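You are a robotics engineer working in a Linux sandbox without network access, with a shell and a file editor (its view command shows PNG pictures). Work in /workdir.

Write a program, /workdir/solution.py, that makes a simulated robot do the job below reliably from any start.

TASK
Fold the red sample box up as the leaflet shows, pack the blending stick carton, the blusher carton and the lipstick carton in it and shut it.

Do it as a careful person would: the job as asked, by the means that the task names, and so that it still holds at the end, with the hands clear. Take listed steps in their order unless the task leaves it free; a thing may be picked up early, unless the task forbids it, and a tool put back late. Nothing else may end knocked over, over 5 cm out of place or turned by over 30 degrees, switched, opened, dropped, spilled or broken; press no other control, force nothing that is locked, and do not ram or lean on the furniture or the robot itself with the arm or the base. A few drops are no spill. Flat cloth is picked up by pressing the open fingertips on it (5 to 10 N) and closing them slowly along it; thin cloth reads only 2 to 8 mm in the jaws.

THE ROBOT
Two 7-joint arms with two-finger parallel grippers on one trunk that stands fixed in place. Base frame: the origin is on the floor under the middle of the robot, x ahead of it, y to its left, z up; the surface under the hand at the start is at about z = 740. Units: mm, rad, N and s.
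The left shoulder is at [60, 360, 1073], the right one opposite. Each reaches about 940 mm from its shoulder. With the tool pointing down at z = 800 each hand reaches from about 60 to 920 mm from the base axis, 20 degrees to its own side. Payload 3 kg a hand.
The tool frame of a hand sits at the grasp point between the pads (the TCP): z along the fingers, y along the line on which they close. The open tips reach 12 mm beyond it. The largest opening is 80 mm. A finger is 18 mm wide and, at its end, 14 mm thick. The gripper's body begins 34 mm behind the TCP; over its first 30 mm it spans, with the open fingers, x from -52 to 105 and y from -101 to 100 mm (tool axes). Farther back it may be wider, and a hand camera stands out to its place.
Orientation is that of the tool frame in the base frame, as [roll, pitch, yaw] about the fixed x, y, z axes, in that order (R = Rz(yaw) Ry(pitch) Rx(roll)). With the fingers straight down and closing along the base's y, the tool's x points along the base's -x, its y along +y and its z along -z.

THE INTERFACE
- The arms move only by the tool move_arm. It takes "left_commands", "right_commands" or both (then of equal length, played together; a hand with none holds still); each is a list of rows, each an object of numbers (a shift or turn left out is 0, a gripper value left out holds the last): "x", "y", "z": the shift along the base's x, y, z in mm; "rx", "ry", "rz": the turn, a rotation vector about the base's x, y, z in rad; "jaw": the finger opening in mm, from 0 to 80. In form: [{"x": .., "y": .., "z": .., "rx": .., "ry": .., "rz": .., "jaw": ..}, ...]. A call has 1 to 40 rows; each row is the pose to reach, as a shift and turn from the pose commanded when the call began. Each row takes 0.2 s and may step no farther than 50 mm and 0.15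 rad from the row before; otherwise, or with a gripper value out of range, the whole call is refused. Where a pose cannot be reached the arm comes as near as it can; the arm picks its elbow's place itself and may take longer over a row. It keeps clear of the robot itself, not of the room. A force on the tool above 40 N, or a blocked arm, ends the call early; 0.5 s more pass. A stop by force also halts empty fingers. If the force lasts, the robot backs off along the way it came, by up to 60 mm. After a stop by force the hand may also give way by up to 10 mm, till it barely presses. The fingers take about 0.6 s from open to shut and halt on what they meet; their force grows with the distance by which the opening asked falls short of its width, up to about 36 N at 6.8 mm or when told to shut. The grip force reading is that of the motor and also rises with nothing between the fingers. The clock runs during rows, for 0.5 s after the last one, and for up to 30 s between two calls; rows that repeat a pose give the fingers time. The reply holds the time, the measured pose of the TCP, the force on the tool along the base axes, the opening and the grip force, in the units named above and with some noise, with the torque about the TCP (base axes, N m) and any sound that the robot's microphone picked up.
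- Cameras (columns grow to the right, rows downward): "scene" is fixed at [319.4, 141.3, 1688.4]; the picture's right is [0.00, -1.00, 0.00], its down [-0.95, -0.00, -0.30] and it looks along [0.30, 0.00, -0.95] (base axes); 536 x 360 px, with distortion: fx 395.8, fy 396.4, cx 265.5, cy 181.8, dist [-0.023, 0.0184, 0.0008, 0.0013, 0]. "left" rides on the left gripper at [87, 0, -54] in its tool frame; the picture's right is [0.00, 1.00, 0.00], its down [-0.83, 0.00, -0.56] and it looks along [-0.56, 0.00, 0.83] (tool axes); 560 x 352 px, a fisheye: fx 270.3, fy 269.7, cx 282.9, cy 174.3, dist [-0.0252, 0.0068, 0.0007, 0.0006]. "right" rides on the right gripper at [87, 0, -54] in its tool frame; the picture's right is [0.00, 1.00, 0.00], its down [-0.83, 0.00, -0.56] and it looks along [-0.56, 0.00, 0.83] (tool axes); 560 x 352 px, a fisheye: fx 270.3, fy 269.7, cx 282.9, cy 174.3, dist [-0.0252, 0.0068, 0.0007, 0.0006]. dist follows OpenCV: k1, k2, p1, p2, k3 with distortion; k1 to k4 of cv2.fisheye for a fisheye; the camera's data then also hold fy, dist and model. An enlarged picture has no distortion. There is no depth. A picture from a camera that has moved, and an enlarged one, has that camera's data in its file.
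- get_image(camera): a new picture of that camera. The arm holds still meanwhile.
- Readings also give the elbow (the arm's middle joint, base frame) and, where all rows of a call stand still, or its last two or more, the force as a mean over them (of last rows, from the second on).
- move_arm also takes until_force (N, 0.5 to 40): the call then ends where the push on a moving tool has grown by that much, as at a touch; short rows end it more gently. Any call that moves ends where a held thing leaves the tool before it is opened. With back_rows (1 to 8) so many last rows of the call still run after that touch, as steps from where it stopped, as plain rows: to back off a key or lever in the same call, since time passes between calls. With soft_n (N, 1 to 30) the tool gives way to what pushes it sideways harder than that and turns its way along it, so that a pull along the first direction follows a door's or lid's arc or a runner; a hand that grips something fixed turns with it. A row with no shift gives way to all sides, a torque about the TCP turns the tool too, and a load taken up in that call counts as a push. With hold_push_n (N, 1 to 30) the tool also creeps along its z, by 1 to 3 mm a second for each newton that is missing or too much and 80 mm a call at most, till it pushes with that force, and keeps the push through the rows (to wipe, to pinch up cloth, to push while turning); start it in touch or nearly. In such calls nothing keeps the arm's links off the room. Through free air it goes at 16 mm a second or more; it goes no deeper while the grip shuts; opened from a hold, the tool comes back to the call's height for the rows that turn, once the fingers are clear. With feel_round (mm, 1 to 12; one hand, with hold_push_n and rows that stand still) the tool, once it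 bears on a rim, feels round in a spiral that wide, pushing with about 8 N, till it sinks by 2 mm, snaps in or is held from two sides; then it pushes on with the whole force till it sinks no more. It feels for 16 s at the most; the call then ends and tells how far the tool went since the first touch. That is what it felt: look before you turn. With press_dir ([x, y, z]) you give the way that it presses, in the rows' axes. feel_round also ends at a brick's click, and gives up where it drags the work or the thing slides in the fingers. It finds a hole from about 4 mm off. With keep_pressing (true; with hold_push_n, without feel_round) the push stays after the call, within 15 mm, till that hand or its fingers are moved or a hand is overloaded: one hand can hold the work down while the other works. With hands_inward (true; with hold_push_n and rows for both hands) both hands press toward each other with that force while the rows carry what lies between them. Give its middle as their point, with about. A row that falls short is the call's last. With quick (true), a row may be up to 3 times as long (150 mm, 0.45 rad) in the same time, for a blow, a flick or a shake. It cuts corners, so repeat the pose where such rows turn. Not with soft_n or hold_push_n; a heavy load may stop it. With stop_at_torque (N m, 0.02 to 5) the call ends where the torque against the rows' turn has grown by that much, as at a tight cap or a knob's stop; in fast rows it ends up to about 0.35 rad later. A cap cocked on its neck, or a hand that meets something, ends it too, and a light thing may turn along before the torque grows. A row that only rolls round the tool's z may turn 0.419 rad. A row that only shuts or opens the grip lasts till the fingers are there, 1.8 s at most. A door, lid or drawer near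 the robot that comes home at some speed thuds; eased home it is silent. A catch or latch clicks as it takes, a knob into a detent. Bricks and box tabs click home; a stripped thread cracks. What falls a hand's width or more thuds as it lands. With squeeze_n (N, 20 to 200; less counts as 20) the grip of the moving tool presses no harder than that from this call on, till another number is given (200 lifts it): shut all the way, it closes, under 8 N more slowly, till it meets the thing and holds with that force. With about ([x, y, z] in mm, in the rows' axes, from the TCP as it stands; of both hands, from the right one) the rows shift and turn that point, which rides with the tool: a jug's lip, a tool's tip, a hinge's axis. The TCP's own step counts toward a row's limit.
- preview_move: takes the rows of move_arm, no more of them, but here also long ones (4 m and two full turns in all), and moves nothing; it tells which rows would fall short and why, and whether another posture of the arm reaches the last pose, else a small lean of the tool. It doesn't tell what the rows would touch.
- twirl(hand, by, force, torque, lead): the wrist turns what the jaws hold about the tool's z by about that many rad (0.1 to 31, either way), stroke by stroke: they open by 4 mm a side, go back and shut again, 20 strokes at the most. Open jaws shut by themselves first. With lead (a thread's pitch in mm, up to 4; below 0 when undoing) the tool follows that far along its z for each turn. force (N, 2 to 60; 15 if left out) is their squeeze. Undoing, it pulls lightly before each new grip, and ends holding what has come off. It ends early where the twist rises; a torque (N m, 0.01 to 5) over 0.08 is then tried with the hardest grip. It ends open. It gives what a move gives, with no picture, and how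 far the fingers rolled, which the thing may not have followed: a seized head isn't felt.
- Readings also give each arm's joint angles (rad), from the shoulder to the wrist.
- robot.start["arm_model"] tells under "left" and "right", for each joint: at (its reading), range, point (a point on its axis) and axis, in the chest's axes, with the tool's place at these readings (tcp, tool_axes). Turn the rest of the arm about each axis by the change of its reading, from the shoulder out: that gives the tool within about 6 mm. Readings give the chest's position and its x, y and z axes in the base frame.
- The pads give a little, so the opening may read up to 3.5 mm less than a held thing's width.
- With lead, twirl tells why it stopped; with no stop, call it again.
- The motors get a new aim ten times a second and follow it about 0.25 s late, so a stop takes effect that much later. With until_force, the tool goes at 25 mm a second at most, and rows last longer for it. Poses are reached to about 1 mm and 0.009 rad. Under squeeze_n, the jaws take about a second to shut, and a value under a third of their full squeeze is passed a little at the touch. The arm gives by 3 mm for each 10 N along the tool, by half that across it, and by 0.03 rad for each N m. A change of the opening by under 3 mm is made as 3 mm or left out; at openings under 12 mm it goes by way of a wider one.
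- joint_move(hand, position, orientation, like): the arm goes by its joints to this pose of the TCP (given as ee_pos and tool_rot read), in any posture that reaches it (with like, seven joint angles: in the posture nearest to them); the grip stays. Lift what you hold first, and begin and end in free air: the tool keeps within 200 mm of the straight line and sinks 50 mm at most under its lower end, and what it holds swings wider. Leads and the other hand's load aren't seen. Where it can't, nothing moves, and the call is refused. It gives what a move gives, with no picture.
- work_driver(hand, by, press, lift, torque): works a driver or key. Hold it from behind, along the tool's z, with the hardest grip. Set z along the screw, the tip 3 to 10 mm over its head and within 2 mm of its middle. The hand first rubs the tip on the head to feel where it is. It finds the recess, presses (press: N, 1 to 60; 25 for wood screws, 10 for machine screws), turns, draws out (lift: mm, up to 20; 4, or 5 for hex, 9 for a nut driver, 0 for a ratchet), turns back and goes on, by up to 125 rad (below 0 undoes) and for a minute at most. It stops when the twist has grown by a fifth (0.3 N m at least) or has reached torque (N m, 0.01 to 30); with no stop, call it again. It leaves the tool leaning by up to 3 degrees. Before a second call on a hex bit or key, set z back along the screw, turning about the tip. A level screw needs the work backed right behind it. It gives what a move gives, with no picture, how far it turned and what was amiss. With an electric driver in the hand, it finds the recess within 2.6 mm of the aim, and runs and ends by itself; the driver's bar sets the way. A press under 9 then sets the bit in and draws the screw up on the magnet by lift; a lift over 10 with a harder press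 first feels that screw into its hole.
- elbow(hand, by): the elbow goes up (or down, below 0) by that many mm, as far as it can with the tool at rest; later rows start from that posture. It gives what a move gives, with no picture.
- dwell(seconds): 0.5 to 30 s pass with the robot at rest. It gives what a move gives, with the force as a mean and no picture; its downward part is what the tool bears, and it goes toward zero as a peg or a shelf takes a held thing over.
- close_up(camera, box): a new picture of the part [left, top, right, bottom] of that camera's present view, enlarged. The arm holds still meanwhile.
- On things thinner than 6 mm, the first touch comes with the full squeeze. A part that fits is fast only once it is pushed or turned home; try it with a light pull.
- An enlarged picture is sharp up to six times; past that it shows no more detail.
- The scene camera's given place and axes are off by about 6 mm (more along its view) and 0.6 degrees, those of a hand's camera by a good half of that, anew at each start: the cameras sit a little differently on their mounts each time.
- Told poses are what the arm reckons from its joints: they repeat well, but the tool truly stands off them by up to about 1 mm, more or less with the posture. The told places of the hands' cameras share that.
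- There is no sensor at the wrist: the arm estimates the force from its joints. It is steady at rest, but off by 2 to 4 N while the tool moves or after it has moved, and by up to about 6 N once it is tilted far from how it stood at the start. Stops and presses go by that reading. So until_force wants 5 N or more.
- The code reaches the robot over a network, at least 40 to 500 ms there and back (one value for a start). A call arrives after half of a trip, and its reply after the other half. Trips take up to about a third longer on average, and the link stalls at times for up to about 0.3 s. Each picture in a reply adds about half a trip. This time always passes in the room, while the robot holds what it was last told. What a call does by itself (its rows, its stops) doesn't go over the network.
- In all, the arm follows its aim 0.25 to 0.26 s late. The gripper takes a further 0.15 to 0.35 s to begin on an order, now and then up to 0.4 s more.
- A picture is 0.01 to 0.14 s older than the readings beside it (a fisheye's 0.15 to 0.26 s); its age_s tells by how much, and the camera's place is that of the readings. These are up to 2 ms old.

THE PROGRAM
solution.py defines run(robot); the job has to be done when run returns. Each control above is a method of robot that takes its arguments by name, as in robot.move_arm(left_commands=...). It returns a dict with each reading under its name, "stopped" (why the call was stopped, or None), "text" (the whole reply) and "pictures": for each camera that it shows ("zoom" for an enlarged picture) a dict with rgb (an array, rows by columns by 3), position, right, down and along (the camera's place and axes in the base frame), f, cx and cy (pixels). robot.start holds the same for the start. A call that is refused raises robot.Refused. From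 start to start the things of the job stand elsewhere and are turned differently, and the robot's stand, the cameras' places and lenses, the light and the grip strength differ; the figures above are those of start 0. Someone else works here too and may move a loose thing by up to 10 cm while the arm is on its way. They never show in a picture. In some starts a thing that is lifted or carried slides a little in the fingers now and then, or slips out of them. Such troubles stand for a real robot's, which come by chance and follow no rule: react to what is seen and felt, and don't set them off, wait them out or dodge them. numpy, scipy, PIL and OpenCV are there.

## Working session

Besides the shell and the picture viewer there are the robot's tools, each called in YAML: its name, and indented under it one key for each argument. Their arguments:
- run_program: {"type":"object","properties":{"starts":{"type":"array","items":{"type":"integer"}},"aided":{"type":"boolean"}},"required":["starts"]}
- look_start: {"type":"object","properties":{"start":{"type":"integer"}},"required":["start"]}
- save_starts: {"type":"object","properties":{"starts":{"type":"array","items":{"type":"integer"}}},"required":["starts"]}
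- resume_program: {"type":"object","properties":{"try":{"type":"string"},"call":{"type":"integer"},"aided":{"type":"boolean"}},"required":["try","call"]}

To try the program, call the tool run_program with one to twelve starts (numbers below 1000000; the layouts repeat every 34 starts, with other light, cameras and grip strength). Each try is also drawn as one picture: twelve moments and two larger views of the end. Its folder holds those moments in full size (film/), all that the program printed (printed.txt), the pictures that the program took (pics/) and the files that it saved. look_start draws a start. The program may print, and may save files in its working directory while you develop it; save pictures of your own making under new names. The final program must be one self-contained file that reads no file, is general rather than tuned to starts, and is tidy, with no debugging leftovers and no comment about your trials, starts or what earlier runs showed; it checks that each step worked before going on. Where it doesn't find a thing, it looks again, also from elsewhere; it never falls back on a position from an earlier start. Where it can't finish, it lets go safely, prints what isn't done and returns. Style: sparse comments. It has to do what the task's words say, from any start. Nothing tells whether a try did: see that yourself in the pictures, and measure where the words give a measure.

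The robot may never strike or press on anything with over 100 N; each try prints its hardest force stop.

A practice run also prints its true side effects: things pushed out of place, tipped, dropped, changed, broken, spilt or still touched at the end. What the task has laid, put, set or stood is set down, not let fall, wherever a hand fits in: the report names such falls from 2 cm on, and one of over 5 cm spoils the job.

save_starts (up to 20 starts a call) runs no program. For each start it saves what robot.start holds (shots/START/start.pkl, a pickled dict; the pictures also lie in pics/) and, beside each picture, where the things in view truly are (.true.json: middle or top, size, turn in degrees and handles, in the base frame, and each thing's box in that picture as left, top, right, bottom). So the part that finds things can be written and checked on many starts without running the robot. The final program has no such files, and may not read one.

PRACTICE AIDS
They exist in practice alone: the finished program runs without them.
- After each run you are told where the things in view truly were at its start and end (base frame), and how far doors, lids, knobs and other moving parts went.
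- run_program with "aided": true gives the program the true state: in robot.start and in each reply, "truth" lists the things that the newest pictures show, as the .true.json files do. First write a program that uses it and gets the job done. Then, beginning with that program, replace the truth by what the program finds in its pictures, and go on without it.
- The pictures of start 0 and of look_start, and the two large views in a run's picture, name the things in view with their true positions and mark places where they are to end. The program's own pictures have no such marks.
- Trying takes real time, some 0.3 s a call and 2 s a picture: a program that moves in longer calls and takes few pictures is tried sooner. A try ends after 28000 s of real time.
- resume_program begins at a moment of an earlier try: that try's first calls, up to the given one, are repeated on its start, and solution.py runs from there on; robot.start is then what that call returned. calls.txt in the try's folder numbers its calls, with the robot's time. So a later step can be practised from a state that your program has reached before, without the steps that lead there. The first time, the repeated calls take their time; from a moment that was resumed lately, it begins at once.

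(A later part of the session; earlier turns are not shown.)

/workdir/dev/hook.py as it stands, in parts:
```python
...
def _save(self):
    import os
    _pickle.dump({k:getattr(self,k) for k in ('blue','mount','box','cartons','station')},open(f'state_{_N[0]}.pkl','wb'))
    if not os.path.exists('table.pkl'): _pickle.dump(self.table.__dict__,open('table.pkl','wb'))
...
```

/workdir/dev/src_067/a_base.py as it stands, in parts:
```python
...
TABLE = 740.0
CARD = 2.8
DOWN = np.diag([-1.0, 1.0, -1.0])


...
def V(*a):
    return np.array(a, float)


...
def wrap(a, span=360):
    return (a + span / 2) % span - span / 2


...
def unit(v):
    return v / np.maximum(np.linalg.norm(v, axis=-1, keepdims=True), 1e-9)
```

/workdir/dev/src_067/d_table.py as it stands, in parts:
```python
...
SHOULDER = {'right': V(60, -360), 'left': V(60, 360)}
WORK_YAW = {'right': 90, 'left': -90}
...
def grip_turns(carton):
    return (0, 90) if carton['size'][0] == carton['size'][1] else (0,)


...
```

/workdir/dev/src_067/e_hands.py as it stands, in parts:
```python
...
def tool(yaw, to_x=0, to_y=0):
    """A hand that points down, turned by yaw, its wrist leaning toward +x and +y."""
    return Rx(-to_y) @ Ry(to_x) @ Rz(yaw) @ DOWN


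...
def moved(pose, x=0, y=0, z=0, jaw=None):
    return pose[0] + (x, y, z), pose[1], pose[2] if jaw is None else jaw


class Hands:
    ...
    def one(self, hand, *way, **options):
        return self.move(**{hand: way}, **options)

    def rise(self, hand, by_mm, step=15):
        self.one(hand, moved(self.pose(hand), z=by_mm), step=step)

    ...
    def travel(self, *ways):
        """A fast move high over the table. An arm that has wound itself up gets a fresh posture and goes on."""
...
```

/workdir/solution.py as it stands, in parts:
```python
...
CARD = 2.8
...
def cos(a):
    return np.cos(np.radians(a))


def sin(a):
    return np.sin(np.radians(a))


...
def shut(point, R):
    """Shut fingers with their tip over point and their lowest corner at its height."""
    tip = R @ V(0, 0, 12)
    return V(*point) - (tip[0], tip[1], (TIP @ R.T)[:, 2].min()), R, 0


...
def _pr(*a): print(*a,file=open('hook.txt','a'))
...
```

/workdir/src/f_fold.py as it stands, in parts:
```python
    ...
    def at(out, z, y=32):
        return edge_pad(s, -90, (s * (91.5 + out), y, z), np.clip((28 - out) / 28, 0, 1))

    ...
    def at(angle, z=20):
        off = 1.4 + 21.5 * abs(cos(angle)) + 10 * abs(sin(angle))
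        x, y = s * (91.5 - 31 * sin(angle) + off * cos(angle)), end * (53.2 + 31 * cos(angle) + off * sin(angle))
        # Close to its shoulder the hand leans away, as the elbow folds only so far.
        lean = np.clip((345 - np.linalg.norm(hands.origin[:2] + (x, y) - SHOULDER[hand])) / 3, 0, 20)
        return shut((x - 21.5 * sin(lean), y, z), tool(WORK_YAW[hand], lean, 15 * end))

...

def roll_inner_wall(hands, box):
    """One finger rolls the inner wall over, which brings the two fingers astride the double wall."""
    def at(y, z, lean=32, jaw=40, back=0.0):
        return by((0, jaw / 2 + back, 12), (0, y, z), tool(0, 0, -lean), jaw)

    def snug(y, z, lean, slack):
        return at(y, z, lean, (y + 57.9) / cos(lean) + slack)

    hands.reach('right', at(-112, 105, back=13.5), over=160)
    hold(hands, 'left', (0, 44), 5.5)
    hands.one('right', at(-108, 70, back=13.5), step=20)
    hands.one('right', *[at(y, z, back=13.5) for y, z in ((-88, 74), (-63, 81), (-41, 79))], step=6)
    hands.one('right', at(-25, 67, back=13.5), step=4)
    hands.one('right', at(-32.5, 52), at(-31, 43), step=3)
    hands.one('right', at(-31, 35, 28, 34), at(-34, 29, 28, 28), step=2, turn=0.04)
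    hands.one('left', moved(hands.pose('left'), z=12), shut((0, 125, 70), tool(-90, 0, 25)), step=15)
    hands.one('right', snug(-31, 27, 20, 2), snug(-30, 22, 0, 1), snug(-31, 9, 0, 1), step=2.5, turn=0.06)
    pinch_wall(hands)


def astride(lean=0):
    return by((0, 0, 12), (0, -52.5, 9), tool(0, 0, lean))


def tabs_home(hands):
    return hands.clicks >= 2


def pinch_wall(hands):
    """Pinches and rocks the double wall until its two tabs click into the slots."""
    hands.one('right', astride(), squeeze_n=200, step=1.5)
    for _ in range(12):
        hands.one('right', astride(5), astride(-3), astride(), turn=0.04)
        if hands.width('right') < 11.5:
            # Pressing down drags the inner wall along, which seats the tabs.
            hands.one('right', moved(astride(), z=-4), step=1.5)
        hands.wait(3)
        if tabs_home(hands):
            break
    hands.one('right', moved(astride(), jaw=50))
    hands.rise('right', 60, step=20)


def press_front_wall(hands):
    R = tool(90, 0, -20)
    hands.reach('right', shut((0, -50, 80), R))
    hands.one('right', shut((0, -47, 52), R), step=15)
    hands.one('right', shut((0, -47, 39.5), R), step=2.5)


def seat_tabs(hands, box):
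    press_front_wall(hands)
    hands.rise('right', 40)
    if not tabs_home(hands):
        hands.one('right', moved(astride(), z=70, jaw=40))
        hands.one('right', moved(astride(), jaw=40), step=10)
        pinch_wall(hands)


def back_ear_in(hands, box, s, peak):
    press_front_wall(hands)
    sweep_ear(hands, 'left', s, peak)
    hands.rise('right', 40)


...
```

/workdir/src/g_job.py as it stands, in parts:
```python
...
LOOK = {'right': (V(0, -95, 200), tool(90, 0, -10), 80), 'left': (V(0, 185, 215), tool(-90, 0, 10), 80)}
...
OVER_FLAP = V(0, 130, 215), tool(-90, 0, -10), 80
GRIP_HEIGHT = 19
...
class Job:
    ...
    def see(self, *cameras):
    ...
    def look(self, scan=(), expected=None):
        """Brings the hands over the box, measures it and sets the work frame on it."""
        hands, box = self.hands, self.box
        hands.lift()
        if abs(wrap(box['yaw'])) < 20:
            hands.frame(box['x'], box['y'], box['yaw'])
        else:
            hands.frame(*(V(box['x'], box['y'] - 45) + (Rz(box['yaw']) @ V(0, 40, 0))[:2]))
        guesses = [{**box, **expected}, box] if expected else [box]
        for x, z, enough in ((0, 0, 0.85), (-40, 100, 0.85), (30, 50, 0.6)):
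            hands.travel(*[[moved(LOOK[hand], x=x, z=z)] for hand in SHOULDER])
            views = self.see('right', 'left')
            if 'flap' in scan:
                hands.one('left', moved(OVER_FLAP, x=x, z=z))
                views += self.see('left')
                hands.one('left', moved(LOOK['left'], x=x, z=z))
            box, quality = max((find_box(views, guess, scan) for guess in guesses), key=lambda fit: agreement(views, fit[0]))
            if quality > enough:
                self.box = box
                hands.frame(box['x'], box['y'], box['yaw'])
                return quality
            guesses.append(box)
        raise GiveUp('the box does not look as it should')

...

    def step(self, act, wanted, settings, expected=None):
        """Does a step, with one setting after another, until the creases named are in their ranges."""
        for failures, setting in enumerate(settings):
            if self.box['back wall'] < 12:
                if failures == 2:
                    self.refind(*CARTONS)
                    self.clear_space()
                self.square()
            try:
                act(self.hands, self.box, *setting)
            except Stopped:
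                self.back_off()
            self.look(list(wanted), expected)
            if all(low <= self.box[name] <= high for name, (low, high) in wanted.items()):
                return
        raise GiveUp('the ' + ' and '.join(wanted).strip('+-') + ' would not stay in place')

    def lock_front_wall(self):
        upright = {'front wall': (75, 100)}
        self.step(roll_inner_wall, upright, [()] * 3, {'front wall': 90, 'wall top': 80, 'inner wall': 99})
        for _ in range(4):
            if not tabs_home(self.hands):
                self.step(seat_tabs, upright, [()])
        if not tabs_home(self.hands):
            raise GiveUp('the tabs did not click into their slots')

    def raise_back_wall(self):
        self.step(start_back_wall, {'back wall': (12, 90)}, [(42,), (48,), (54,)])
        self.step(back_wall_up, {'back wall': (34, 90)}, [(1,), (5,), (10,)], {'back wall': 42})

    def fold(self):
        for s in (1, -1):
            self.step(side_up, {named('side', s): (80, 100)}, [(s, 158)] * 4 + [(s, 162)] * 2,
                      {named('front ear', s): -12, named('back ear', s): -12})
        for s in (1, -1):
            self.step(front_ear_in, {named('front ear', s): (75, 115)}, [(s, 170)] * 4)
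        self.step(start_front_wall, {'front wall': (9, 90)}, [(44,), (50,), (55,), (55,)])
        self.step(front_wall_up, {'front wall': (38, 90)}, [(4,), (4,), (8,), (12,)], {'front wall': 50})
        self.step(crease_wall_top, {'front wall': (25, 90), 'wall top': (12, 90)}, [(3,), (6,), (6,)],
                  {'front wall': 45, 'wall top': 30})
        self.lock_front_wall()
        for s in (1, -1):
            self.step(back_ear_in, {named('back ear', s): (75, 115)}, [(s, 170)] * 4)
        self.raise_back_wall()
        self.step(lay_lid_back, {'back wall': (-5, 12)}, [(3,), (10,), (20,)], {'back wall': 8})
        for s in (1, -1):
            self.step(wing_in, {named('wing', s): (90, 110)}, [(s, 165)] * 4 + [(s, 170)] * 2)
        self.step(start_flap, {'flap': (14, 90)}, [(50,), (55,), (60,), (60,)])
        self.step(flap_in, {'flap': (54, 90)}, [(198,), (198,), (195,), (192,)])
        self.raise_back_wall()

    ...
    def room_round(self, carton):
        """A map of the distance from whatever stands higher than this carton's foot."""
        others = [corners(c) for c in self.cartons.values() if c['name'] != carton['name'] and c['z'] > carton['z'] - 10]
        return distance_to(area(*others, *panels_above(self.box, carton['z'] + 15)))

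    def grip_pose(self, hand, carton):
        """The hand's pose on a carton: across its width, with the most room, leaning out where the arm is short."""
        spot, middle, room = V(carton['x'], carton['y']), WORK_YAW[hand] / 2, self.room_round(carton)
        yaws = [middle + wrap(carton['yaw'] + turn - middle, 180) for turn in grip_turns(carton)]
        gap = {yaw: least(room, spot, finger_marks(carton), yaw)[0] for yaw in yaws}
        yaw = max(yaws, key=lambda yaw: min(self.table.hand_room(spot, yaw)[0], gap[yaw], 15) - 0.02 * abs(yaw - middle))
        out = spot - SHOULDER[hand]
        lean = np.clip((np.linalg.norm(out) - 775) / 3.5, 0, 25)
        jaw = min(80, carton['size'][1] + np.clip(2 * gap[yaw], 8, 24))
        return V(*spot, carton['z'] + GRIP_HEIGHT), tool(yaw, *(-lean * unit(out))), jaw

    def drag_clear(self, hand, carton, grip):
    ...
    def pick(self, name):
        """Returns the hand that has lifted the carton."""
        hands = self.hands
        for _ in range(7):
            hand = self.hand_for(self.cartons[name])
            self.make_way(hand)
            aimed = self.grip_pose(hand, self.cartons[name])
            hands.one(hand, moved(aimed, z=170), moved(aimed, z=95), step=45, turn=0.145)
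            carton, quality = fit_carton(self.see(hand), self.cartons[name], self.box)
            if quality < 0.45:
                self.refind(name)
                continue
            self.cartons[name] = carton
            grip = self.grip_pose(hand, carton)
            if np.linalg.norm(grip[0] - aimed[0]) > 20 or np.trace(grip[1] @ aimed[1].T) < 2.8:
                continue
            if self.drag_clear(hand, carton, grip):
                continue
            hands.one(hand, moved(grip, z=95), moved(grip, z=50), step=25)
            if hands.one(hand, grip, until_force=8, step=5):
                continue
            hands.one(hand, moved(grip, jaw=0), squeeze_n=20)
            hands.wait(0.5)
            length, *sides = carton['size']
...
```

```bash
cd /workdir && python3 - <<'EOF'
def sub(p,a,b):
    s=open(p).read(); assert s.count(a)==1,(p,a,s.count(a)); open(p,'w').write(s.replace(a,b))
g='src/g_job.py'; f='src/f_fold.py'
sub(g,"""        for x, z, enough in ((0, 0, 0.85), (-40, 100, 0.85), (30, 50, 0.6)):
            hands.travel(*[[moved(LOOK[hand], x=x, z=z)] for hand in SHOULDER])
            views = self.see('right', 'left')
            if 'flap' in scan:
                hands.one('left', moved(OVER_FLAP, x=x, z=z))
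                views += self.see('left')
                hands.one('left', moved(LOOK['left'], x=x, z=z))
""","""        poses = LOOK['right'], OVER_FLAP if 'flap' in scan else LOOK['left']
        for x, z, enough in ((0, 0, 0.85), (-40, 100, 0.85), (30, 50, 0.6)):
            hands.travel(*[[moved(pose, x=x, z=z)] for pose in poses])
            views = self.see('right', 'left')
            if 'flap' in scan:
                hands.one('left', moved(LOOK['left'], x=x, z=z))
""")
sub(g,"{'flap': (54, 90)}","{'flap': (55, 90)}")
# step with an extra condition
sub(g,'''    def step(self, act, wanted, settings, expected=None):
        """Does a step, with one setting after another, until the creases named are in their ranges."""
''','''    def step(self, act, wanted, settings, expected=None, clicks=0):
        """Does a step, with one setting after another, until the creases named are in their ranges and the clicks were heard."""
''')
sub(g,"""            if all(low <= self.box[name] <= high for name, (low, high) in wanted.items()):
""","""            if self.hands.clicks >= clicks and all(low <= self.box[name] <= high for name, (low, high) in wanted.items()):
""")
s=open(g).read(); a=s.index("    def lock_front_wall"); b=s.index("    def raise_back_wall"); open(g,'w').write(s[:a]+s[b:])
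sub(g,"""        self.lock_front_wall()
""","""        self.step(lock_front_wall, {'front wall': (75, 100)}, [(False,), (True,)] * 3,
                  {'front wall': 90, 'wall top': 80, 'inner wall': 99}, TABS)
""")
sub(f,'''def roll_inner_wall(hands, box):
    """One finger rolls the inner wall over, which brings the two fingers astride the double wall."""
''','''def roll_inner_wall(hands, low):
    """One finger rolls the inner wall over. A wall that was rolled before and has sprung back needs the low way."""
''')
sub(f,"""    hands.one('right', *[at(y, z, back=13.5) for y, z in ((-88, 74), (-63, 81), (-41, 79))], step=6)
""","""    arc = ((-88, 66), (-45, 66)) if low else ((-88, 74), (-63, 81), (-41, 79))
    hands.one('right', *[at(y, z, back=13.5) for y, z in arc], step=6)
""")
sub(f,"""snug(-31, 9, 0, 1), step=2.5, turn=0.06)
    pinch_wall(hands)
""","""snug(-31, 9, 0, 1), step=2.5, turn=0.06)
""")
sub(f,"""def tabs_home(hands):
    return hands.clicks >= 2


""","")
sub(f,"        if tabs_home(hands):\n","        if hands.clicks >= TABS:\n")
s=open(f).read(); a=s.index("def seat_tabs"); b=s.index("def back_ear_in")
open(f,'w').write(s[:a]+'''def lock_front_wall(hands, box, low):
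    if box['front wall'] < 75:
        roll_inner_wall(hands, low)
    else:
        press_front_wall(hands)
        hands.rise('right', 40)
        if hands.clicks >= TABS:
            return
        hands.one('right', moved(astride(), z=70, jaw=40))
        hands.one('right', moved(astride(), jaw=40), step=10)
    pinch_wall(hands)


'''+s[b:])
sub('src/a_base.py',"CARD = 2.8\n","CARD = 2.8\nTABS = 2\n")
# grip yaw with hysteresis
sub(g,'''    def grip_pose(self, hand, carton):
        """The hand's pose on a carton: across its width, with the most room, leaning out where the arm is short."""
        spot, middle, room = V(carton['x'], carton['y']), WORK_YAW[hand] / 2, self.room_round(carton)
        yaws = [middle + wrap(carton['yaw'] + turn - middle, 180) for turn in grip_turns(carton)]
''','''    def grip_pose(self, hand, carton, near):
        """The hand's pose and yaw on a carton: across its width, with the most room, leaning out where the arm is short."""
        spot, room = V(carton['x'], carton['y']), self.room_round(carton)
        yaws = [near + wrap(carton['yaw'] + turn - near, 180) for turn in grip_turns(carton)]
''')
sub(g,"0.02 * abs(yaw - middle))","0.02 * abs(yaw - near))")
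sub(g,"        return V(*spot, carton['z'] + GRIP_HEIGHT), tool(yaw, *(-lean * unit(out))), jaw\n","        return (V(*spot, carton['z'] + GRIP_HEIGHT), tool(yaw, *(-lean * unit(out))), jaw), yaw\n")
sub(g,"aimed = self.grip_pose(hand, self.cartons[name])","aimed, aimed_yaw = self.grip_pose(hand, self.cartons[name], WORK_YAW[hand] / 2)")
sub(g,"""            grip = self.grip_pose(hand, carton)
            if np.linalg.norm(grip[0] - aimed[0]) > 20 or np.trace(grip[1] @ aimed[1].T) < 2.8:
""","""            grip, yaw = self.grip_pose(hand, carton, aimed_yaw)
            if np.linalg.norm(grip[0] - aimed[0]) > 20 or abs(yaw - aimed_yaw) > 25:
""")
EOF
sed -i "s/_pickle.dump({k:getattr(self,k)/_pickle.dump({k:getattr(self,k)/" dev/hook.py
python3 dev/resume.py 070_start3441 329 "job.step(lock_front_wall, {'front wall': (75, 100)}, [(True,), (True,)], {'front wall': 90, 'wall top': 80, 'inner wall': 99}, TABS)"; sed -n 325,329p runs/070_start3441/calls.txt
```

```text
resume at call 327
325 561.1 s move_arm
326 564.1 s move_arm
327 565.3 s dwell
328 565.6 s get_image
329 566.0 s get_image
```

resume_program:
  try: "070_start3441"
  call: 327
  aided: true

```text
start 3441: the program ran to its end; ended at 647 s after 47 calls; force stops 2, the hardest at 42 N; side effects: none; picture: runs/071_start3441/film.png
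truly, at the start (base frame, mm): red sample box middle [608.0, -89.0, 741.0], turned -78.0 degrees; blending stick carton middle [620.0, 241.0, 750.0], turned -70.0 degrees; red sample box inside top [610.0, -88.0, 743.0], turned -78.0 degrees; blusher carton middle [590.0, -381.0, 749.0], turned 86.0 degrees; lipstick carton middle [706.0, -313.0, 751.0], turned 180.0 degrees; red sample box left front ear middle [506.0, 4.0, 741.0], turned to -0.0 degrees (shut 90.0, open 0.0); red sample box left side middle [584.0, 22.0, 741.0], turned to 0.0 degrees (shut 90.0, open 0.0); red sample box left back ear middle [660.0, 38.0, 741.0], turned to 0.0 degrees (shut 90.0, open 0.0); red sample box wall top middle [508.0, -111.0, 741.0], turned to -0.0 degrees (shut 90.0, open 0.0); red sample box front wall middle [532.0, -105.0, 741.0], turned to -0.0 degrees (shut 90.0, open 0.0); red sample box inner wall middle [484.0, -116.0, 741.0], turned to 0.0 degrees (shut 90.0, open 0.0); red sample box right front ear middle [554.0, -216.0, 741.0], turned to -0.0 degrees (shut 90.0, open 0.0); red sample box back wall middle [685.0, -72.0, 741.0], turned to -0.0 degrees (shut 90.0, open 0.0); red sample box left lid wing middle [736.0, 45.0, 741.0], turned to 0.0 degrees (shut 90.0, open 0.0); red sample box right side middle [633.0, -199.0, 741.0], turned to 0.0 degrees (shut 90.0, open 0.0); gold applicator head middle [607.0, 344.0, 762.0], turned -78.0 degrees
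truly, at the end (base frame, mm): red sample box middle [534.0, -56.0, 741.0], turned 3.0 degrees; blending stick carton middle [637.0, 244.0, 750.0], turned -90.0 degrees; red sample box inside top [534.0, -55.0, 743.0], turned 3.0 degrees; blusher carton middle [618.0, -351.0, 749.0], turned 0.0 degrees; lipstick carton middle [706.0, -313.0, 751.0], turned 180.0 degrees; red sample box inner wall middle [537.0, -117.0, 789.0], turned to 55.4 degrees (shut 90.0, open 0.0); red sample box wall top middle [539.0, -138.0, 779.0], turned to 54.2 degrees (shut 90.0, open 0.0); red sample box left front ear middle [472.0, -114.0, 764.0], turned to 88.4 degrees (shut 90.0, open 0.0); red sample box front wall middle [538.0, -126.0, 759.0], turned to 51.9 degrees (shut 90.0, open 0.0); red sample box right front ear middle [604.0, -106.0, 766.0], turned to 90.1 degrees (shut 90.0, open 0.0); red sample box left side middle [442.0, -61.0, 763.0], turned to 87.2 degrees (shut 90.0, open 0.0); red sample box left back ear middle [433.0, 16.0, 763.0], turned to -10.5 degrees (shut 90.0, open 0.0); red sample box lid flap middle [523.0, 163.0, 742.0], turned to 0.1 degrees (shut 90.0, open 0.0); red sample box lid middle [526.0, 95.0, 742.0], turned to 0.2 degrees (shut 90.0, open 0.0); red sample box right side middle [628.0, -52.0, 763.0], turned to 83.8 degrees (shut 90.0, open 0.0); red sample box left lid wing middle [424.0, 92.0, 742.0], turned to 0.1 degrees (shut 90.0, open 0.0)
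truly, parts that move: red sample box left front ear turns from 90 (shut) to 0 (open) degrees: -0 at the start, -31 to 157.2 on the way, 88.4 at the end; red sample box left side turns from 90 (shut) to 0 (open) degrees: 0 at the start, -0.7 to 147.3 on the way, 87.2 at the end; red sample box left back ear turns from 90 (shut) to 0 (open) degrees: 0 at the start, -31 to 0.2 on the way, -10.5 at the end; red sample box wall top turns from 90 (shut) to 0 (open) degrees: -0 at the start, -0 to 98.1 on the way, 54.2 at the end; red sample box front wall turns from 90 (shut) to 0 (open) degrees: -0 at the start, -0.1 to 91.1 on the way, 51.9 at the end; red sample box inner wall turns from 90 (shut) to 0 (open) degrees: 0 at the start, 0 to 108.5 on the way, 55.4 at the end; red sample box right front ear turns from 90 (shut) to 0 (open) degrees: -0 at the start, -15.7 to 157.5 on the way, 90.1 at the end; red sample box back wall turns from 90 (shut) to 0 (open) degrees: -0 at the start, -0.5 to 2.2 on the way, 0.1 at the end
Not done: fold the box, pack the cartons, shut the box (the front wall would not stay in place).
```

```bash
cd /workdir && cat runs/071_start3441/hook.txt | cut -c1-170; cat dev/lg.py; python3 dev/lg.py 071_start3441 335 348 r box,fw,wt,iw; python3 dev/lg.py 070_start3441 310 324 r box,fw,wt,iw; grep -n "at(-25, 67\|for y, z in arc" solution.py | cut -c1-60
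```

```text
  STOP 341 roll_inner_wall:885 stopped in row 6 (right hand): the force on the tool passed its limit 
348 lock_front_wall q0.94 (3,16,3) fw=54/52 wt=79/54 iw=99/55
  STOP 362 roll_inner_wall:885 stopped in row 6 (right hand): the force on the tool passed its limit 
373 lock_front_wall q0.96 (4,19,3) fw=55/52 wt=78/54 iw=99/55
#!/usr/bin/env python3
import sys,json,numpy as np
run,a,b=sys.argv[1],int(sys.argv[2]),int(sys.argv[3]); hands=sys.argv[4].split(','); keys=sys.argv[5].split(',') if len(sys.argv)>5 else []
def sh(n): return (''.join(w[0] for w in n[14:].split()) or 'box') if n.startswith('red sample box') else n
for l in open(f'runs/{run}/log.jsonl'):
    r={**globals().get("r",{}),**json.loads(l)}
    if not a<=r['n']<=b or r['control']=='get_image': continue
    o,A=np.array(r['o']),np.array(r['A']); s=f"{r['n']} {r['tag'].split(':')[1]} t{r['clock']:.0f}"
    for h in hands:
        h={'r':'right','l':'left'}[h]; p=(np.array(r[h+'_ee_pos'])-o)@A; f=np.array(r[h+'_wrist_force'])@A
        s+=f" {h[0]}({p[0]:.1f},{p[1]:.1f},{p[2]:.1f}) F({f[0]:.0f},{f[1]:.0f},{f[2]:.0f}) w{r[h+'_gripper_width']:.1f}"+(f" g{r[h+'_grasp_force']:.0f}" if r[h+'_grasp_force']>1 else '')
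    t=r['truth']; t=t['things'] if isinstance(t,dict) else t; T={sh(x['name']):x for x in t or []}
    for k in keys:
        if k not in T: continue
        if k=='box': c=(np.array(T[k]['centre'])-o)@A; s+=f" box({c[0]:.0f},{c[1]:.0f},{c[2]:.0f},{T[k]['yaw']:.0f})"+(f"t{T[k]['tilt']}" if T[k]['tilt'] else '')
        else: s+=f" {k}={T[k].get('now')}"
    print(s+(' STOP' if r['stopped'] else ''))
335 725 t578 r(-0.0,-146.6,97.5) F(1,-1,-2) w40.0 box(-1,-0,1,3) fw=51.9 wt=56.5 iw=57.3
336 726 t580 r(-0.2,-146.8,97.6) F(1,-2,-2) w40.0 box(-1,-0,1,3) fw=51.9 wt=56.5 iw=57.3
337 727 t581 r(-0.3,-146.7,97.7) F(0,-2,-2) w40.0 box(-1,-0,1,3) fw=51.8 wt=56.5 iw=57.3
338 881 t582 r(-0.5,-143.0,62.8) F(-0,-1,-0) w40.0 box(-1,-0,1,3) fw=51.8 wt=56.5 iw=57.3
339 883 t586 r(-0.5,-79.6,58.3) F(0,-1,-0) w40.0 box(-1,-0,1,3) fw=51.8 wt=56.5 iw=57.3
340 884 t588 r(-0.2,-60.9,62.0) F(-1,-4,5) w40.0 box(-1,-0,1,3) fw=70.0 wt=54.3 iw=55.4
341 885 t589 r(0.3,-61.1,60.1) F(-0,-3,-0) w40.1 box(-1,4,1,3) fw=63.6 wt=54.3 iw=55.4 STOP
342 1176 t591 r(0.5,-61.1,60.3) F(0,-2,-1) w54.2 box(-1,4,1,3) fw=54.5 wt=54.3 iw=55.4
343 1178 t593 r(0.8,-71.3,120.7) F(0,-3,-1) w54.2 box(-1,4,1,3) fw=51.9 wt=54.3 iw=55.4
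344 706 t594 r(0.8,-71.7,190.4) F(1,-1,-0) w54.2 box(-1,4,1,3) fw=51.9 wt=54.3 iw=55.4
345 1156 t597 r(0.6,-94.9,201.0) F(2,-1,-2) w79.9 box(-1,4,1,3) fw=51.9 wt=54.3 iw=55.4
346 1157 t599 r(0.6,-94.9,201.0) F(0,-0,-1) w79.9 box(-1,4,1,3) fw=51.9 wt=54.3 iw=55.4
310 724 t531 r(-0.3,-146.7,97.5) F(1,-1,1) w39.4 box(-2,-1,1,2) fw=43.2 wt=31.1 iw=1.4
311 724 t532 r(-0.1,-146.6,97.4) F(-1,-2,-0) w39.4 box(-2,-1,1,2) fw=43.2 wt=31.1 iw=1.4
312 725 t533 r(-0.2,-146.5,97.6) F(1,-1,-0) w39.4 box(-2,-1,1,2) fw=43.2 wt=31.1 iw=1.4
313 726 t535 r(-0.3,-146.5,97.6) F(1,-1,-0) w39.4 box(-2,-1,1,2) fw=43.2 wt=31.1 iw=1.4
314 880 t536 r(-0.6,-143.0,62.2) F(1,-3,-1) w39.4 box(-2,-1,1,2) fw=43.2 wt=31.1 iw=1.4
315 881 t539 r(-0.1,-76.0,71.7) F(1,-4,-1) w39.4 box(-1,-1,2,2) fw=84.5 wt=36.1 iw=2.0
316 882 t541 r(-0.0,-60.1,60.1) F(1,-3,4) w39.6 box(-1,-1,1,2) fw=90.5 wt=50.0 iw=6.4
317 883 t543 r(0.0,-54.8,44.9) F(2,-1,5) w40.0 g2 box(-1,-1,1,2) fw=90.6 wt=82.4 iw=9.6
318 884 t546 r(0.2,-54.3,37.3) F(1,-0,3) w28.6 g2 box(-1,-2,1,2) fw=87.3 wt=94.7 iw=31.9 STOP
319 884 t547 r(0.4,-53.5,33.6) F(1,-4,6) w29.0 g3 box(-1,-2,1,2) fw=89.5 wt=97.1 iw=34.6
320 885 t549 r(0.2,-53.2,33.1) F(-0,-3,5) w29.0 g4 box(-1,-2,1,2) fw=89.7 wt=97.3 iw=34.8
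321 886 t554 r(0.9,-45.9,21.1) F(-0,-2,6) w28.3 g3 box(-0,-2,1,3) fw=89.9 wt=98.1 iw=53.7
322 1572 t556 r(0.6,-52.7,20.4) F(1,1,2) w9.2 g29 box(-1,1,2,3) fw=89.9 wt=71.7 iw=108.5
323 1573 t558 r(0.5,-52.7,20.4) F(-1,0,-2) w50.0 box(-1,-2,2,3) fw=54.4 wt=56.5 iw=57.5
324 1573 t560 r(-0.3,-52.8,78.8) F(1,-0,-3) w50.0 box(-1,6,1,3) fw=51.9 wt=56.5 iw=57.3
883:    hands.one('right', *[at(y, z, back=13.5) for y, z in
884:    hands.one('right', at(-25, 67, back=13.5), step=4)
```

```bash
cd /workdir && python3 - <<'EOF'
def sub(p,a,b):
    s=open(p).read(); assert s.count(a)==1,(p,a,s.count(a)); open(p,'w').write(s.replace(a,b))
f='src/f_fold.py'
sub(f,"""    arc = ((-88, 66), (-45, 66)) if low else ((-88, 74), (-63, 81), (-41, 79))
    hands.one('right', *[at(y, z, back=13.5) for y, z in arc], step=6)
    hands.one('right', at(-25, 67, back=13.5), step=4)
    hands.one('right', at(-32.5, 52), at(-31, 43), step=3)
""","""    if sprung_back:
        hands.one('right', at(-75, 57), at(-25, 57), at(-25, 45), step=4)
    else:
        hands.one('right', *[at(y, z, back=13.5) for y, z in ((-88, 74), (-63, 81), (-41, 79))], step=6)
        hands.one('right', at(-25, 67, back=13.5), step=4)
        hands.one('right', at(-32.5, 52), at(-31, 43), step=3)
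""")
sub(f,'''def roll_inner_wall(hands, low):
    """One finger rolls the inner wall over. A wall that was rolled before and has sprung back needs the low way."""
''','''def roll_inner_wall(hands, sprung_back):
    """One finger rolls the inner wall over. If that has sprung back, the other finger first pushes the front wall up."""
''')
sub(f,"def lock_front_wall(hands, box, low):","def lock_front_wall(hands, box, sprung_back):")
sub(f,"roll_inner_wall(hands, low)","roll_inner_wall(hands, sprung_back)")
EOF
python3 dev/resume.py 070_start3441 329 "job.step(lock_front_wall, {'front wall': (75, 100)}, [(True,), (True,)], {'front wall': 90, 'wall top': 80, 'inner wall': 99}, TABS)"
```

```text
resume at call 327
```

resume_program:
  try: "070_start3441"
  call: 327
  aided: true

```text
start 3441: the program ran to its end; ended at 638 s after 39 calls; force stops 2, the hardest at 50 N; side effects: none; picture: runs/072_start3441/film.png
truly, at the start (base frame, mm): red sample box middle [608.0, -89.0, 741.0], turned -78.0 degrees; blending stick carton middle [620.0, 241.0, 750.0], turned -70.0 degrees; red sample box inside top [610.0, -88.0, 743.0], turned -78.0 degrees; blusher carton middle [590.0, -381.0, 749.0], turned 86.0 degrees; lipstick carton middle [706.0, -313.0, 751.0], turned 180.0 degrees; red sample box left front ear middle [506.0, 4.0, 741.0], turned to -0.0 degrees (shut 90.0, open 0.0); red sample box left side middle [584.0, 22.0, 741.0], turned to 0.0 degrees (shut 90.0, open 0.0); red sample box left back ear middle [660.0, 38.0, 741.0], turned to 0.0 degrees (shut 90.0, open 0.0); red sample box wall top middle [508.0, -111.0, 741.0], turned to -0.0 degrees (shut 90.0, open 0.0); red sample box front wall middle [532.0, -105.0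, 741.0], turned to -0.0 degrees (shut 90.0, open 0.0); red sample box inner wall middle [484.0, -116.0, 741.0], turned to 0.0 degrees (shut 90.0, open 0.0); red sample box right front ear middle [554.0, -216.0, 741.0], turned to -0.0 degrees (shut 90.0, open 0.0); red sample box back wall middle [685.0, -72.0, 741.0], turned to -0.0 degrees (shut 90.0, open 0.0); red sample box left lid wing middle [736.0, 45.0, 741.0], turned to 0.0 degrees (shut 90.0, open 0.0); red sample box right side middle [633.0, -199.0, 741.0], turned to 0.0 degrees (shut 90.0, open 0.0); gold applicator head middle [607.0, 344.0, 762.0], turned -78.0 degrees
truly, at the end (base frame, mm): red sample box middle [533.0, -38.0, 741.0], turned 3.0 degrees; blending stick carton middle [637.0, 244.0, 750.0], turned -90.0 degrees; red sample box inside top [533.0, -36.0, 743.0], turned 3.0 degrees; blusher carton middle [618.0, -351.0, 749.0], turned 0.0 degrees; lipstick carton middle [706.0, -313.0, 751.0], turned 180.0 degrees; red sample box inner wall middle [536.0, -99.0, 789.0], turned to 54.9 degrees (shut 90.0, open 0.0); red sample box wall top middle [537.0, -120.0, 779.0], turned to 53.4 degrees (shut 90.0, open 0.0); red sample box front wall middle [537.0, -108.0, 759.0], turned to 51.9 degrees (shut 90.0, open 0.0); red sample box right front ear middle [603.0, -87.0, 766.0], turned to 90.0 degrees (shut 90.0, open 0.0); red sample box left front ear middle [471.0, -95.0, 764.0], turned to 89.3 degrees (shut 90.0, open 0.0); red sample box lid middle [525.0, 113.0, 742.0], turned to 0.1 degrees (shut 90.0, open 0.0); red sample box lid flap middle [522.0, 182.0, 742.0], turned to 0.1 degrees (shut 90.0, open 0.0); red sample box left side middle [441.0, -43.0, 763.0], turned to 87.2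 degrees (shut 90.0, open 0.0); red sample box right side middle [627.0, -33.0, 763.0], turned to 83.8 degrees (shut 90.0, open 0.0); red sample box right back ear middle [624.0, 45.0, 763.0], turned to -2.3 degrees (shut 90.0, open 0.0); red sample box left back ear middle [432.0, 34.0, 763.0], turned to -10.5 degrees (shut 90.0, open 0.0)
truly, parts that move: red sample box left front ear turns from 90 (shut) to 0 (open) degrees: -0 at the start, -0 to 89.3 on the way, 89.3 at the end; red sample box left side turns from 90 (shut) to 0 (open) degrees: 0 at the start, 0 to 87.2 on the way, 87.2 at the end; red sample box left back ear turns from 90 (shut) to 0 (open) degrees: 0 at the start, -10.5 to 0 on the way, -10.5 at the end; red sample box wall top turns from 90 (shut) to 0 (open) degrees: -0 at the start, -0 to 56.5 on the way, 53.4 at the end; red sample box front wall turns from 90 (shut) to 0 (open) degrees: -0 at the start, -0 to 75.3 on the way, 51.9 at the end; red sample box inner wall turns from 90 (shut) to 0 (open) degrees: 0 at the start, 0 to 57.3 on the way, 54.9 at the end; red sample box right front ear turns from 90 (shut) to 0 (open) degrees: -0 at the start, -0 to 90.2 on the way, 90 at the end; red sample box back wall turns from 90 (shut) to 0 (open) degrees: -0 at the start, -0 to 0.3 on the way, 0 at the end
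Not done: fold the box, pack the cartons, shut the box (the front wall would not stay in place).
```

```bash
cd /workdir && cat runs/072_start3441/hook.txt | cut -c1-170; python3 dev/lg.py 072_start3441 337 362 r box,fw,wt,iw
```

```text
  STOP 339 roll_inner_wall:883 stopped in row 28 (right hand): the force on the tool passed its limit
346 lock_front_wall q0.93 (3,24,3) fw=54/52 wt=79/53 iw=99/55
  STOP 358 roll_inner_wall:883 stopped in row 28 (right hand): the force on the tool passed its limit
365 lock_front_wall q0.94 (3,37,3) fw=54/52 wt=79/53 iw=99/55
337 727 t581 r(-0.6,-146.4,97.6) F(1,-2,-3) w40.0 box(-1,-0,1,3) fw=51.8 wt=56.5 iw=57.3
338 881 t582 r(-0.6,-143.1,62.6) F(0,-1,-0) w40.0 box(-1,-0,1,3) fw=51.8 wt=56.5 iw=57.3
339 883 t589 r(0.4,-50.3,62.6) F(2,-4,-0) w40.1 box(-1,10,2,3) fw=70.0 wt=53.4 iw=54.9 STOP
340 1178 t590 r(0.6,-50.8,62.8) F(2,-2,-0) w54.4 box(-1,10,1,3) fw=60.7 wt=53.4 iw=54.9
341 1180 t592 r(0.7,-60.0,123.2) F(1,-1,-0) w54.4 box(-0,13,1,3) fw=51.9 wt=53.4 iw=54.9
342 706 t594 r(1.4,-60.8,190.2) F(3,-1,-0) w54.4 box(-0,13,1,3) fw=51.9 wt=53.4 iw=54.9
343 1158 t597 r(0.3,-95.5,200.4) F(-0,-0,0) w79.9 box(-0,13,1,3) fw=51.9 wt=53.4 iw=54.9
344 1159 t598 r(0.2,-95.4,200.3) F(-0,-0,0) w79.9 box(-0,13,1,3) fw=51.9 wt=53.4 iw=54.9
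347 879 t604 r(0.4,-147.1,160.7) F(2,-1,1) w40.0 box(-1,-0,1,3) fw=51.9 wt=53.4 iw=54.9
348 879 t605 r(-0.5,-146.7,160.2) F(2,-2,0) w40.0 box(-1,-0,1,3) fw=51.9 wt=53.4 iw=54.9
349 879 t606 r(-0.9,-146.5,96.9) F(2,-1,1) w40.0 box(-1,-0,1,3) fw=51.9 wt=53.4 iw=54.9
350 879 t607 r(-0.7,-146.6,97.1) F(1,-2,0) w40.0 box(-1,-0,1,3) fw=51.9 wt=53.4 iw=54.9
351 725 t610 r(-0.3,-146.6,97.7) F(0,-1,0) w40.0 box(-1,-0,1,3) fw=51.9 wt=53.4 iw=54.9
352 725 t610 r(-0.2,-146.7,97.6) F(0,-1,-1) w40.0 box(-1,-0,1,3) fw=51.9 wt=53.4 iw=54.9
353 725 t612 r(-0.3,-146.7,97.7) F(2,-1,0) w40.0 box(-1,-0,1,3) fw=51.9 wt=53.4 iw=54.9
354 725 t613 r(-0.1,-146.5,97.7) F(2,-1,-1) w40.0 box(-1,-0,1,3) fw=51.9 wt=53.4 iw=54.9
355 726 t614 r(-0.3,-146.8,97.7) F(2,-2,-1) w40.0 box(-1,-0,1,3) fw=51.9 wt=53.4 iw=54.9
356 727 t616 r(-0.5,-146.6,97.9) F(2,-1,-1) w40.0 box(-1,-0,1,3) fw=51.8 wt=53.4 iw=54.9
357 881 t617 r(-0.6,-142.8,62.1) F(0,-0,0) w40.0 box(-1,-0,1,3) fw=51.8 wt=53.4 iw=54.9
358 883 t623 r(0.9,-50.8,63.5) F(2,-4,3) w40.1 box(0,6,1,3) fw=75.3 wt=53.4 iw=54.9 STOP
359 1178 t624 r(1.2,-51.1,64.4) F(1,-4,5) w54.4 box(0,6,1,3) fw=66.2 wt=53.4 iw=54.9
360 1180 t627 r(0.4,-60.4,122.4) F(2,-1,-2) w54.4 box(-0,13,1,3) fw=51.9 wt=53.4 iw=54.9
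361 706 t628 r(0.6,-60.7,188.6) F(0,-1,0) w54.4 box(-0,13,1,3) fw=51.9 wt=53.4 iw=54.9
362 1158 t631 r(0.1,-95.2,199.3) F(1,-0,-0) w79.9 box(-0,13,1,3) fw=51.9 wt=53.4 iw=54.9
```

```bash
cd /workdir && python3 - <<'EOF'
def sub(p,a,b):
    s=open(p).read(); assert s.count(a)==1,(p,a,s.count(a)); open(p,'w').write(s.replace(a,b))
f='src/f_fold.py'; g='src/g_job.py'
sub(f,"""    if sprung_back:
        hands.one('right', at(-75, 57), at(-25, 57), at(-25, 45), step=4)
    else:
        hands.one('right', *[at(y, z, back=13.5) for y, z in ((-88, 74), (-63, 81), (-41, 79))], step=6)
        hands.one('right', at(-25, 67, back=13.5), step=4)
        hands.one('right', at(-32.5, 52), at(-31, 43), step=3)
""","""    hands.one('right', *[at(y, z, back=13.5) for y, z in ((-88, 74), (-63, 81), (-41, 79))], step=6)
    hands.one('right', at(-25, 67, back=13.5), step=4)
    hands.one('right', at(-32.5, 52), at(-31, 43), step=3)
""")
sub(f,'''def roll_inner_wall(hands, sprung_back):
    """One finger rolls the inner wall over. If that has sprung back, the other finger first pushes the front wall up."""
''','''def roll_inner_wall(hands):
    """One finger rolls the inner wall over, which brings the two fingers astride the double wall."""
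''')
sub(f,"def lock_front_wall(hands, box, sprung_back):","def lock_front_wall(hands, box):")
sub(f,"roll_inner_wall(hands, sprung_back)","roll_inner_wall(hands)")
sub(f,"    for _ in range(12):\n        hands.one('right', astride(5)","    for _ in range(20):\n        hands.one('right', astride(5)")
sub(g,"""        self.step(lock_front_wall, {'front wall': (75, 100)}, [(False,), (True,)] * 3,
                  {'front wall': 90, 'wall top': 80, 'inner wall': 99}, TABS)
""","""        self.step(lock_front_wall, {'front wall': (75, 100)}, [()] * 4, {'front wall': 90, 'wall top': 80, 'inner wall': 99}, TABS)
""")
EOF
rm dev/extra.py; dev/build.sh; awk 'length>130' src/*.py | cut -c1-150; diff -r dev/src_067 src
```

```text
    way = [shut((0, 56.5 + 120 * cos(a), CARD + 120 * sin(a)), tool(-90, 0, 10)) for a in np.linspace(box['back wall'] + 12, 2, 7)]
        self.step(lock_front_wall, {'front wall': (75, 100)}, [()] * 4, {'front wall': 90, 'wall top': 80, 'inner wall': 99}, TABS)
diff -r dev/src_067/a_base.py src/a_base.py
19a20
> TABS = 2
diff -r dev/src_067/f_fold.py src/f_fold.py
153,154c153,154
< def roll_inner_wall(hands, box):
<     """One finger rolls the inner wall over; then both pinch the double wall until its tabs drop into the slots."""
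---
> def roll_inner_wall(hands):
>     """One finger rolls the inner wall over, which brings the two fingers astride the double wall."""
161,163d160
<     def pinch(lean):
<         return by((0, 0, 12), (0, -52.5, 9), tool(0, 0, lean))
< 
173,192c170,188
<     clicks = hands.clicks
<     for _ in range(4):
<         hands.one('right', pinch(0), squeeze_n=200, step=1.5)
<         for _ in range(12):
<             hands.one('right', pinch(5), pinch(-3), pinch(0), turn=0.04)
<             if hands.width('right') < 11.5:
<                 # Pressing down drags the inner wall along, which seats the tabs.
<                 hands.one('right', moved(pinch(0), z=-4), step=1.5)
<             hands.wait(3)
<             if hands.clicks >= clicks + 2:
<                 break
<         hands.one('right', moved(pinch(0), jaw=50))
<         hands.rise('right', 60, step=20)
<         if hands.clicks < clicks + 2:
<             press_front_wall(hands)
<             hands.rise('right', 40)
<         if hands.clicks >= clicks + 2:
<             return
<         hands.one('right', moved(pinch(0), z=70, jaw=40))
<         hands.one('right', moved(pinch(0), jaw=40), step=10)
---
> 
> 
> def astride(lean=0):
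>     return by((0, 0, 12), (0, -52.5, 9), tool(0, 0, lean))
> 
> 
> def pinch_wall(hands):
>     """Pinches and rocks the double wall until its two tabs click into the slots."""
>     hands.one('right', astride(), squeeze_n=200, step=1.5)
>     for _ in range(20):
>         hands.one('right', astride(5), astride(-3), astride(), turn=0.04)
>         if hands.width('right') < 11.5:
>             # Pressing down drags the inner wall along, which seats the tabs.
>             hands.one('right', moved(astride(), z=-4), step=1.5)
>         hands.wait(3)
>         if hands.clicks >= TABS:
>             break
>     hands.one('right', moved(astride(), jaw=50))
>     hands.rise('right', 60, step=20)
199a196,208
> 
> 
> def lock_front_wall(hands, box):
>     if box['front wall'] < 75:
>         roll_inner_wall(hands)
>     else:
>         press_front_wall(hands)
>         hands.rise('right', 40)
>         if hands.clicks >= TABS:
>             return
>         hands.one('right', moved(astride(), z=70, jaw=40))
>         hands.one('right', moved(astride(), jaw=40), step=10)
>     pinch_wall(hands)
diff -r dev/src_067/g_job.py src/g_job.py
3a4,5
> # From straight above, a standing flap shows against the table rather than against the lid.
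> OVER_FLAP = V(0, 130, 215), tool(-90, 0, -10), 80
70a73
>         poses = LOOK['right'], OVER_FLAP if 'flap' in scan else LOOK['left']
72c75
<             hands.travel(*[[moved(LOOK[hand], x=x, z=z)] for hand in SHOULDER])
---
>             hands.travel(*[[moved(pose, x=x, z=z)] for pose in poses])
73a77,78
>             if 'flap' in scan:
>                 hands.one('left', moved(LOOK['left'], x=x, z=z))
98c103
<         slack, behind = (3, 120) if 9 < self.box['front wall'] < 83 else (1, 80)
---
>         slack, behind = (3, 120) if 9 < self.box['front wall'] < 75 else (1, 80)
129,130c134,135
<     def step(self, act, wanted, settings, expected=None):
<         """Does a step, with one setting after another, until the creases named are in their ranges."""
---
>     def step(self, act, wanted, settings, expected=None, clicks=0):
>         """Does a step, with one setting after another, until the creases named are in their ranges and the clicks were heard."""
142c147
<             if all(low <= self.box[name] <= high for name, (low, high) in wanted.items()):
---
>             if self.hands.clicks >= clicks and all(low <= self.box[name] <= high for name, (low, high) in wanted.items()):
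160c165
<         self.step(roll_inner_wall, {'front wall': (83, 100)}, [()] * 3, {'front wall': 90, 'wall top': 80, 'inner wall': 99})
---
>         self.step(lock_front_wall, {'front wall': (75, 100)}, [()] * 4, {'front wall': 90, 'wall top': 80, 'inner wall': 99}, TABS)
168c173
<         self.step(flap_in, {'flap': (55, 85)}, [(198,), (198,), (195,), (192,)])
---
>         self.step(flap_in, {'flap': (55, 90)}, [(198,), (198,), (195,), (192,)])
195,198c200,203
<     def grip_pose(self, hand, carton):
<         """The hand's pose on a carton: across its width, with the most room, leaning out where the arm is short."""
<         spot, middle, room = V(carton['x'], carton['y']), WORK_YAW[hand] / 2, self.room_round(carton)
<         yaws = [middle + wrap(carton['yaw'] + turn - middle, 180) for turn in grip_turns(carton)]
---
>     def grip_pose(self, hand, carton, near):
>         """The hand's pose and yaw on a carton: across its width, with the most room, leaning out where the arm is short."""
>         spot, room = V(carton['x'], carton['y']), self.room_round(carton)
>         yaws = [near + wrap(carton['yaw'] + turn - near, 180) for turn in grip_turns(carton)]
200c205
<         yaw = max(yaws, key=lambda yaw: min(self.table.hand_room(spot, yaw)[0], gap[yaw], 15) - 0.02 * abs(yaw - middle))
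---
>         yaw = max(yaws, key=lambda yaw: min(self.table.hand_room(spot, yaw)[0], gap[yaw], 15) - 0.02 * abs(yaw - near))
204c209
<         return V(*spot, carton['z'] + GRIP_HEIGHT), tool(yaw, *(-lean * unit(out))), jaw
---
>         return (V(*spot, carton['z'] + GRIP_HEIGHT), tool(yaw, *(-lean * unit(out))), jaw), yaw
237c242
<             aimed = self.grip_pose(hand, self.cartons[name])
---
>             aimed, aimed_yaw = self.grip_pose(hand, self.cartons[name], WORK_YAW[hand] / 2)
244,245c249,250
<             grip = self.grip_pose(hand, carton)
<             if np.linalg.norm(grip[0] - aimed[0]) > 20 or np.trace(grip[1] @ aimed[1].T) < 2.8:
---
>             grip, yaw = self.grip_pose(hand, carton, aimed_yaw)
>             if np.linalg.norm(grip[0] - aimed[0]) > 20 or abs(yaw - aimed_yaw) > 25:
```

```bash
cd /workdir && python3 - <<'EOF'
def sub(p,a,b):
    s=open(p).read(); assert s.count(a)==1,(p,a,s.count(a)); open(p,'w').write(s.replace(a,b))
f='src/f_fold.py'; g='src/g_job.py'
sub(f,"""    way = [shut((0, 56.5 + 120 * cos(a), CARD + 120 * sin(a)), tool(-90, 0, 10)) for a in np.linspace(box['back wall'] + 12, 2, 7)]
""","""    angles = np.linspace(box['back wall'] + 12, 2, 7)
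    way = [shut((0, 56.5 + 120 * cos(a), CARD + 120 * sin(a)), tool(-90, 0, 10)) for a in angles]
""")
sub(g,"""[()] * 4, {'front wall': 90, 'wall top': 80, 'inner wall': 99}, TABS)
""","""[()] * 4,
                  {'front wall': 90, 'wall top': 80, 'inner wall': 99}, clicks=TABS)
""")
sub(g,'''"""Does a step, with one setting after another, until the creases named are in their ranges and the clicks were heard."""''','''"""Does a step, with one setting after another, until its creases are in their ranges and its clicks were heard."""''')
EOF
dev/build.sh final && rm -rf dev/src_073 && cp -r src dev/src_073 && cp solution.py dev/final_073.py && grep -c "_pr(\|hook" solution.py
```

```text
0
```

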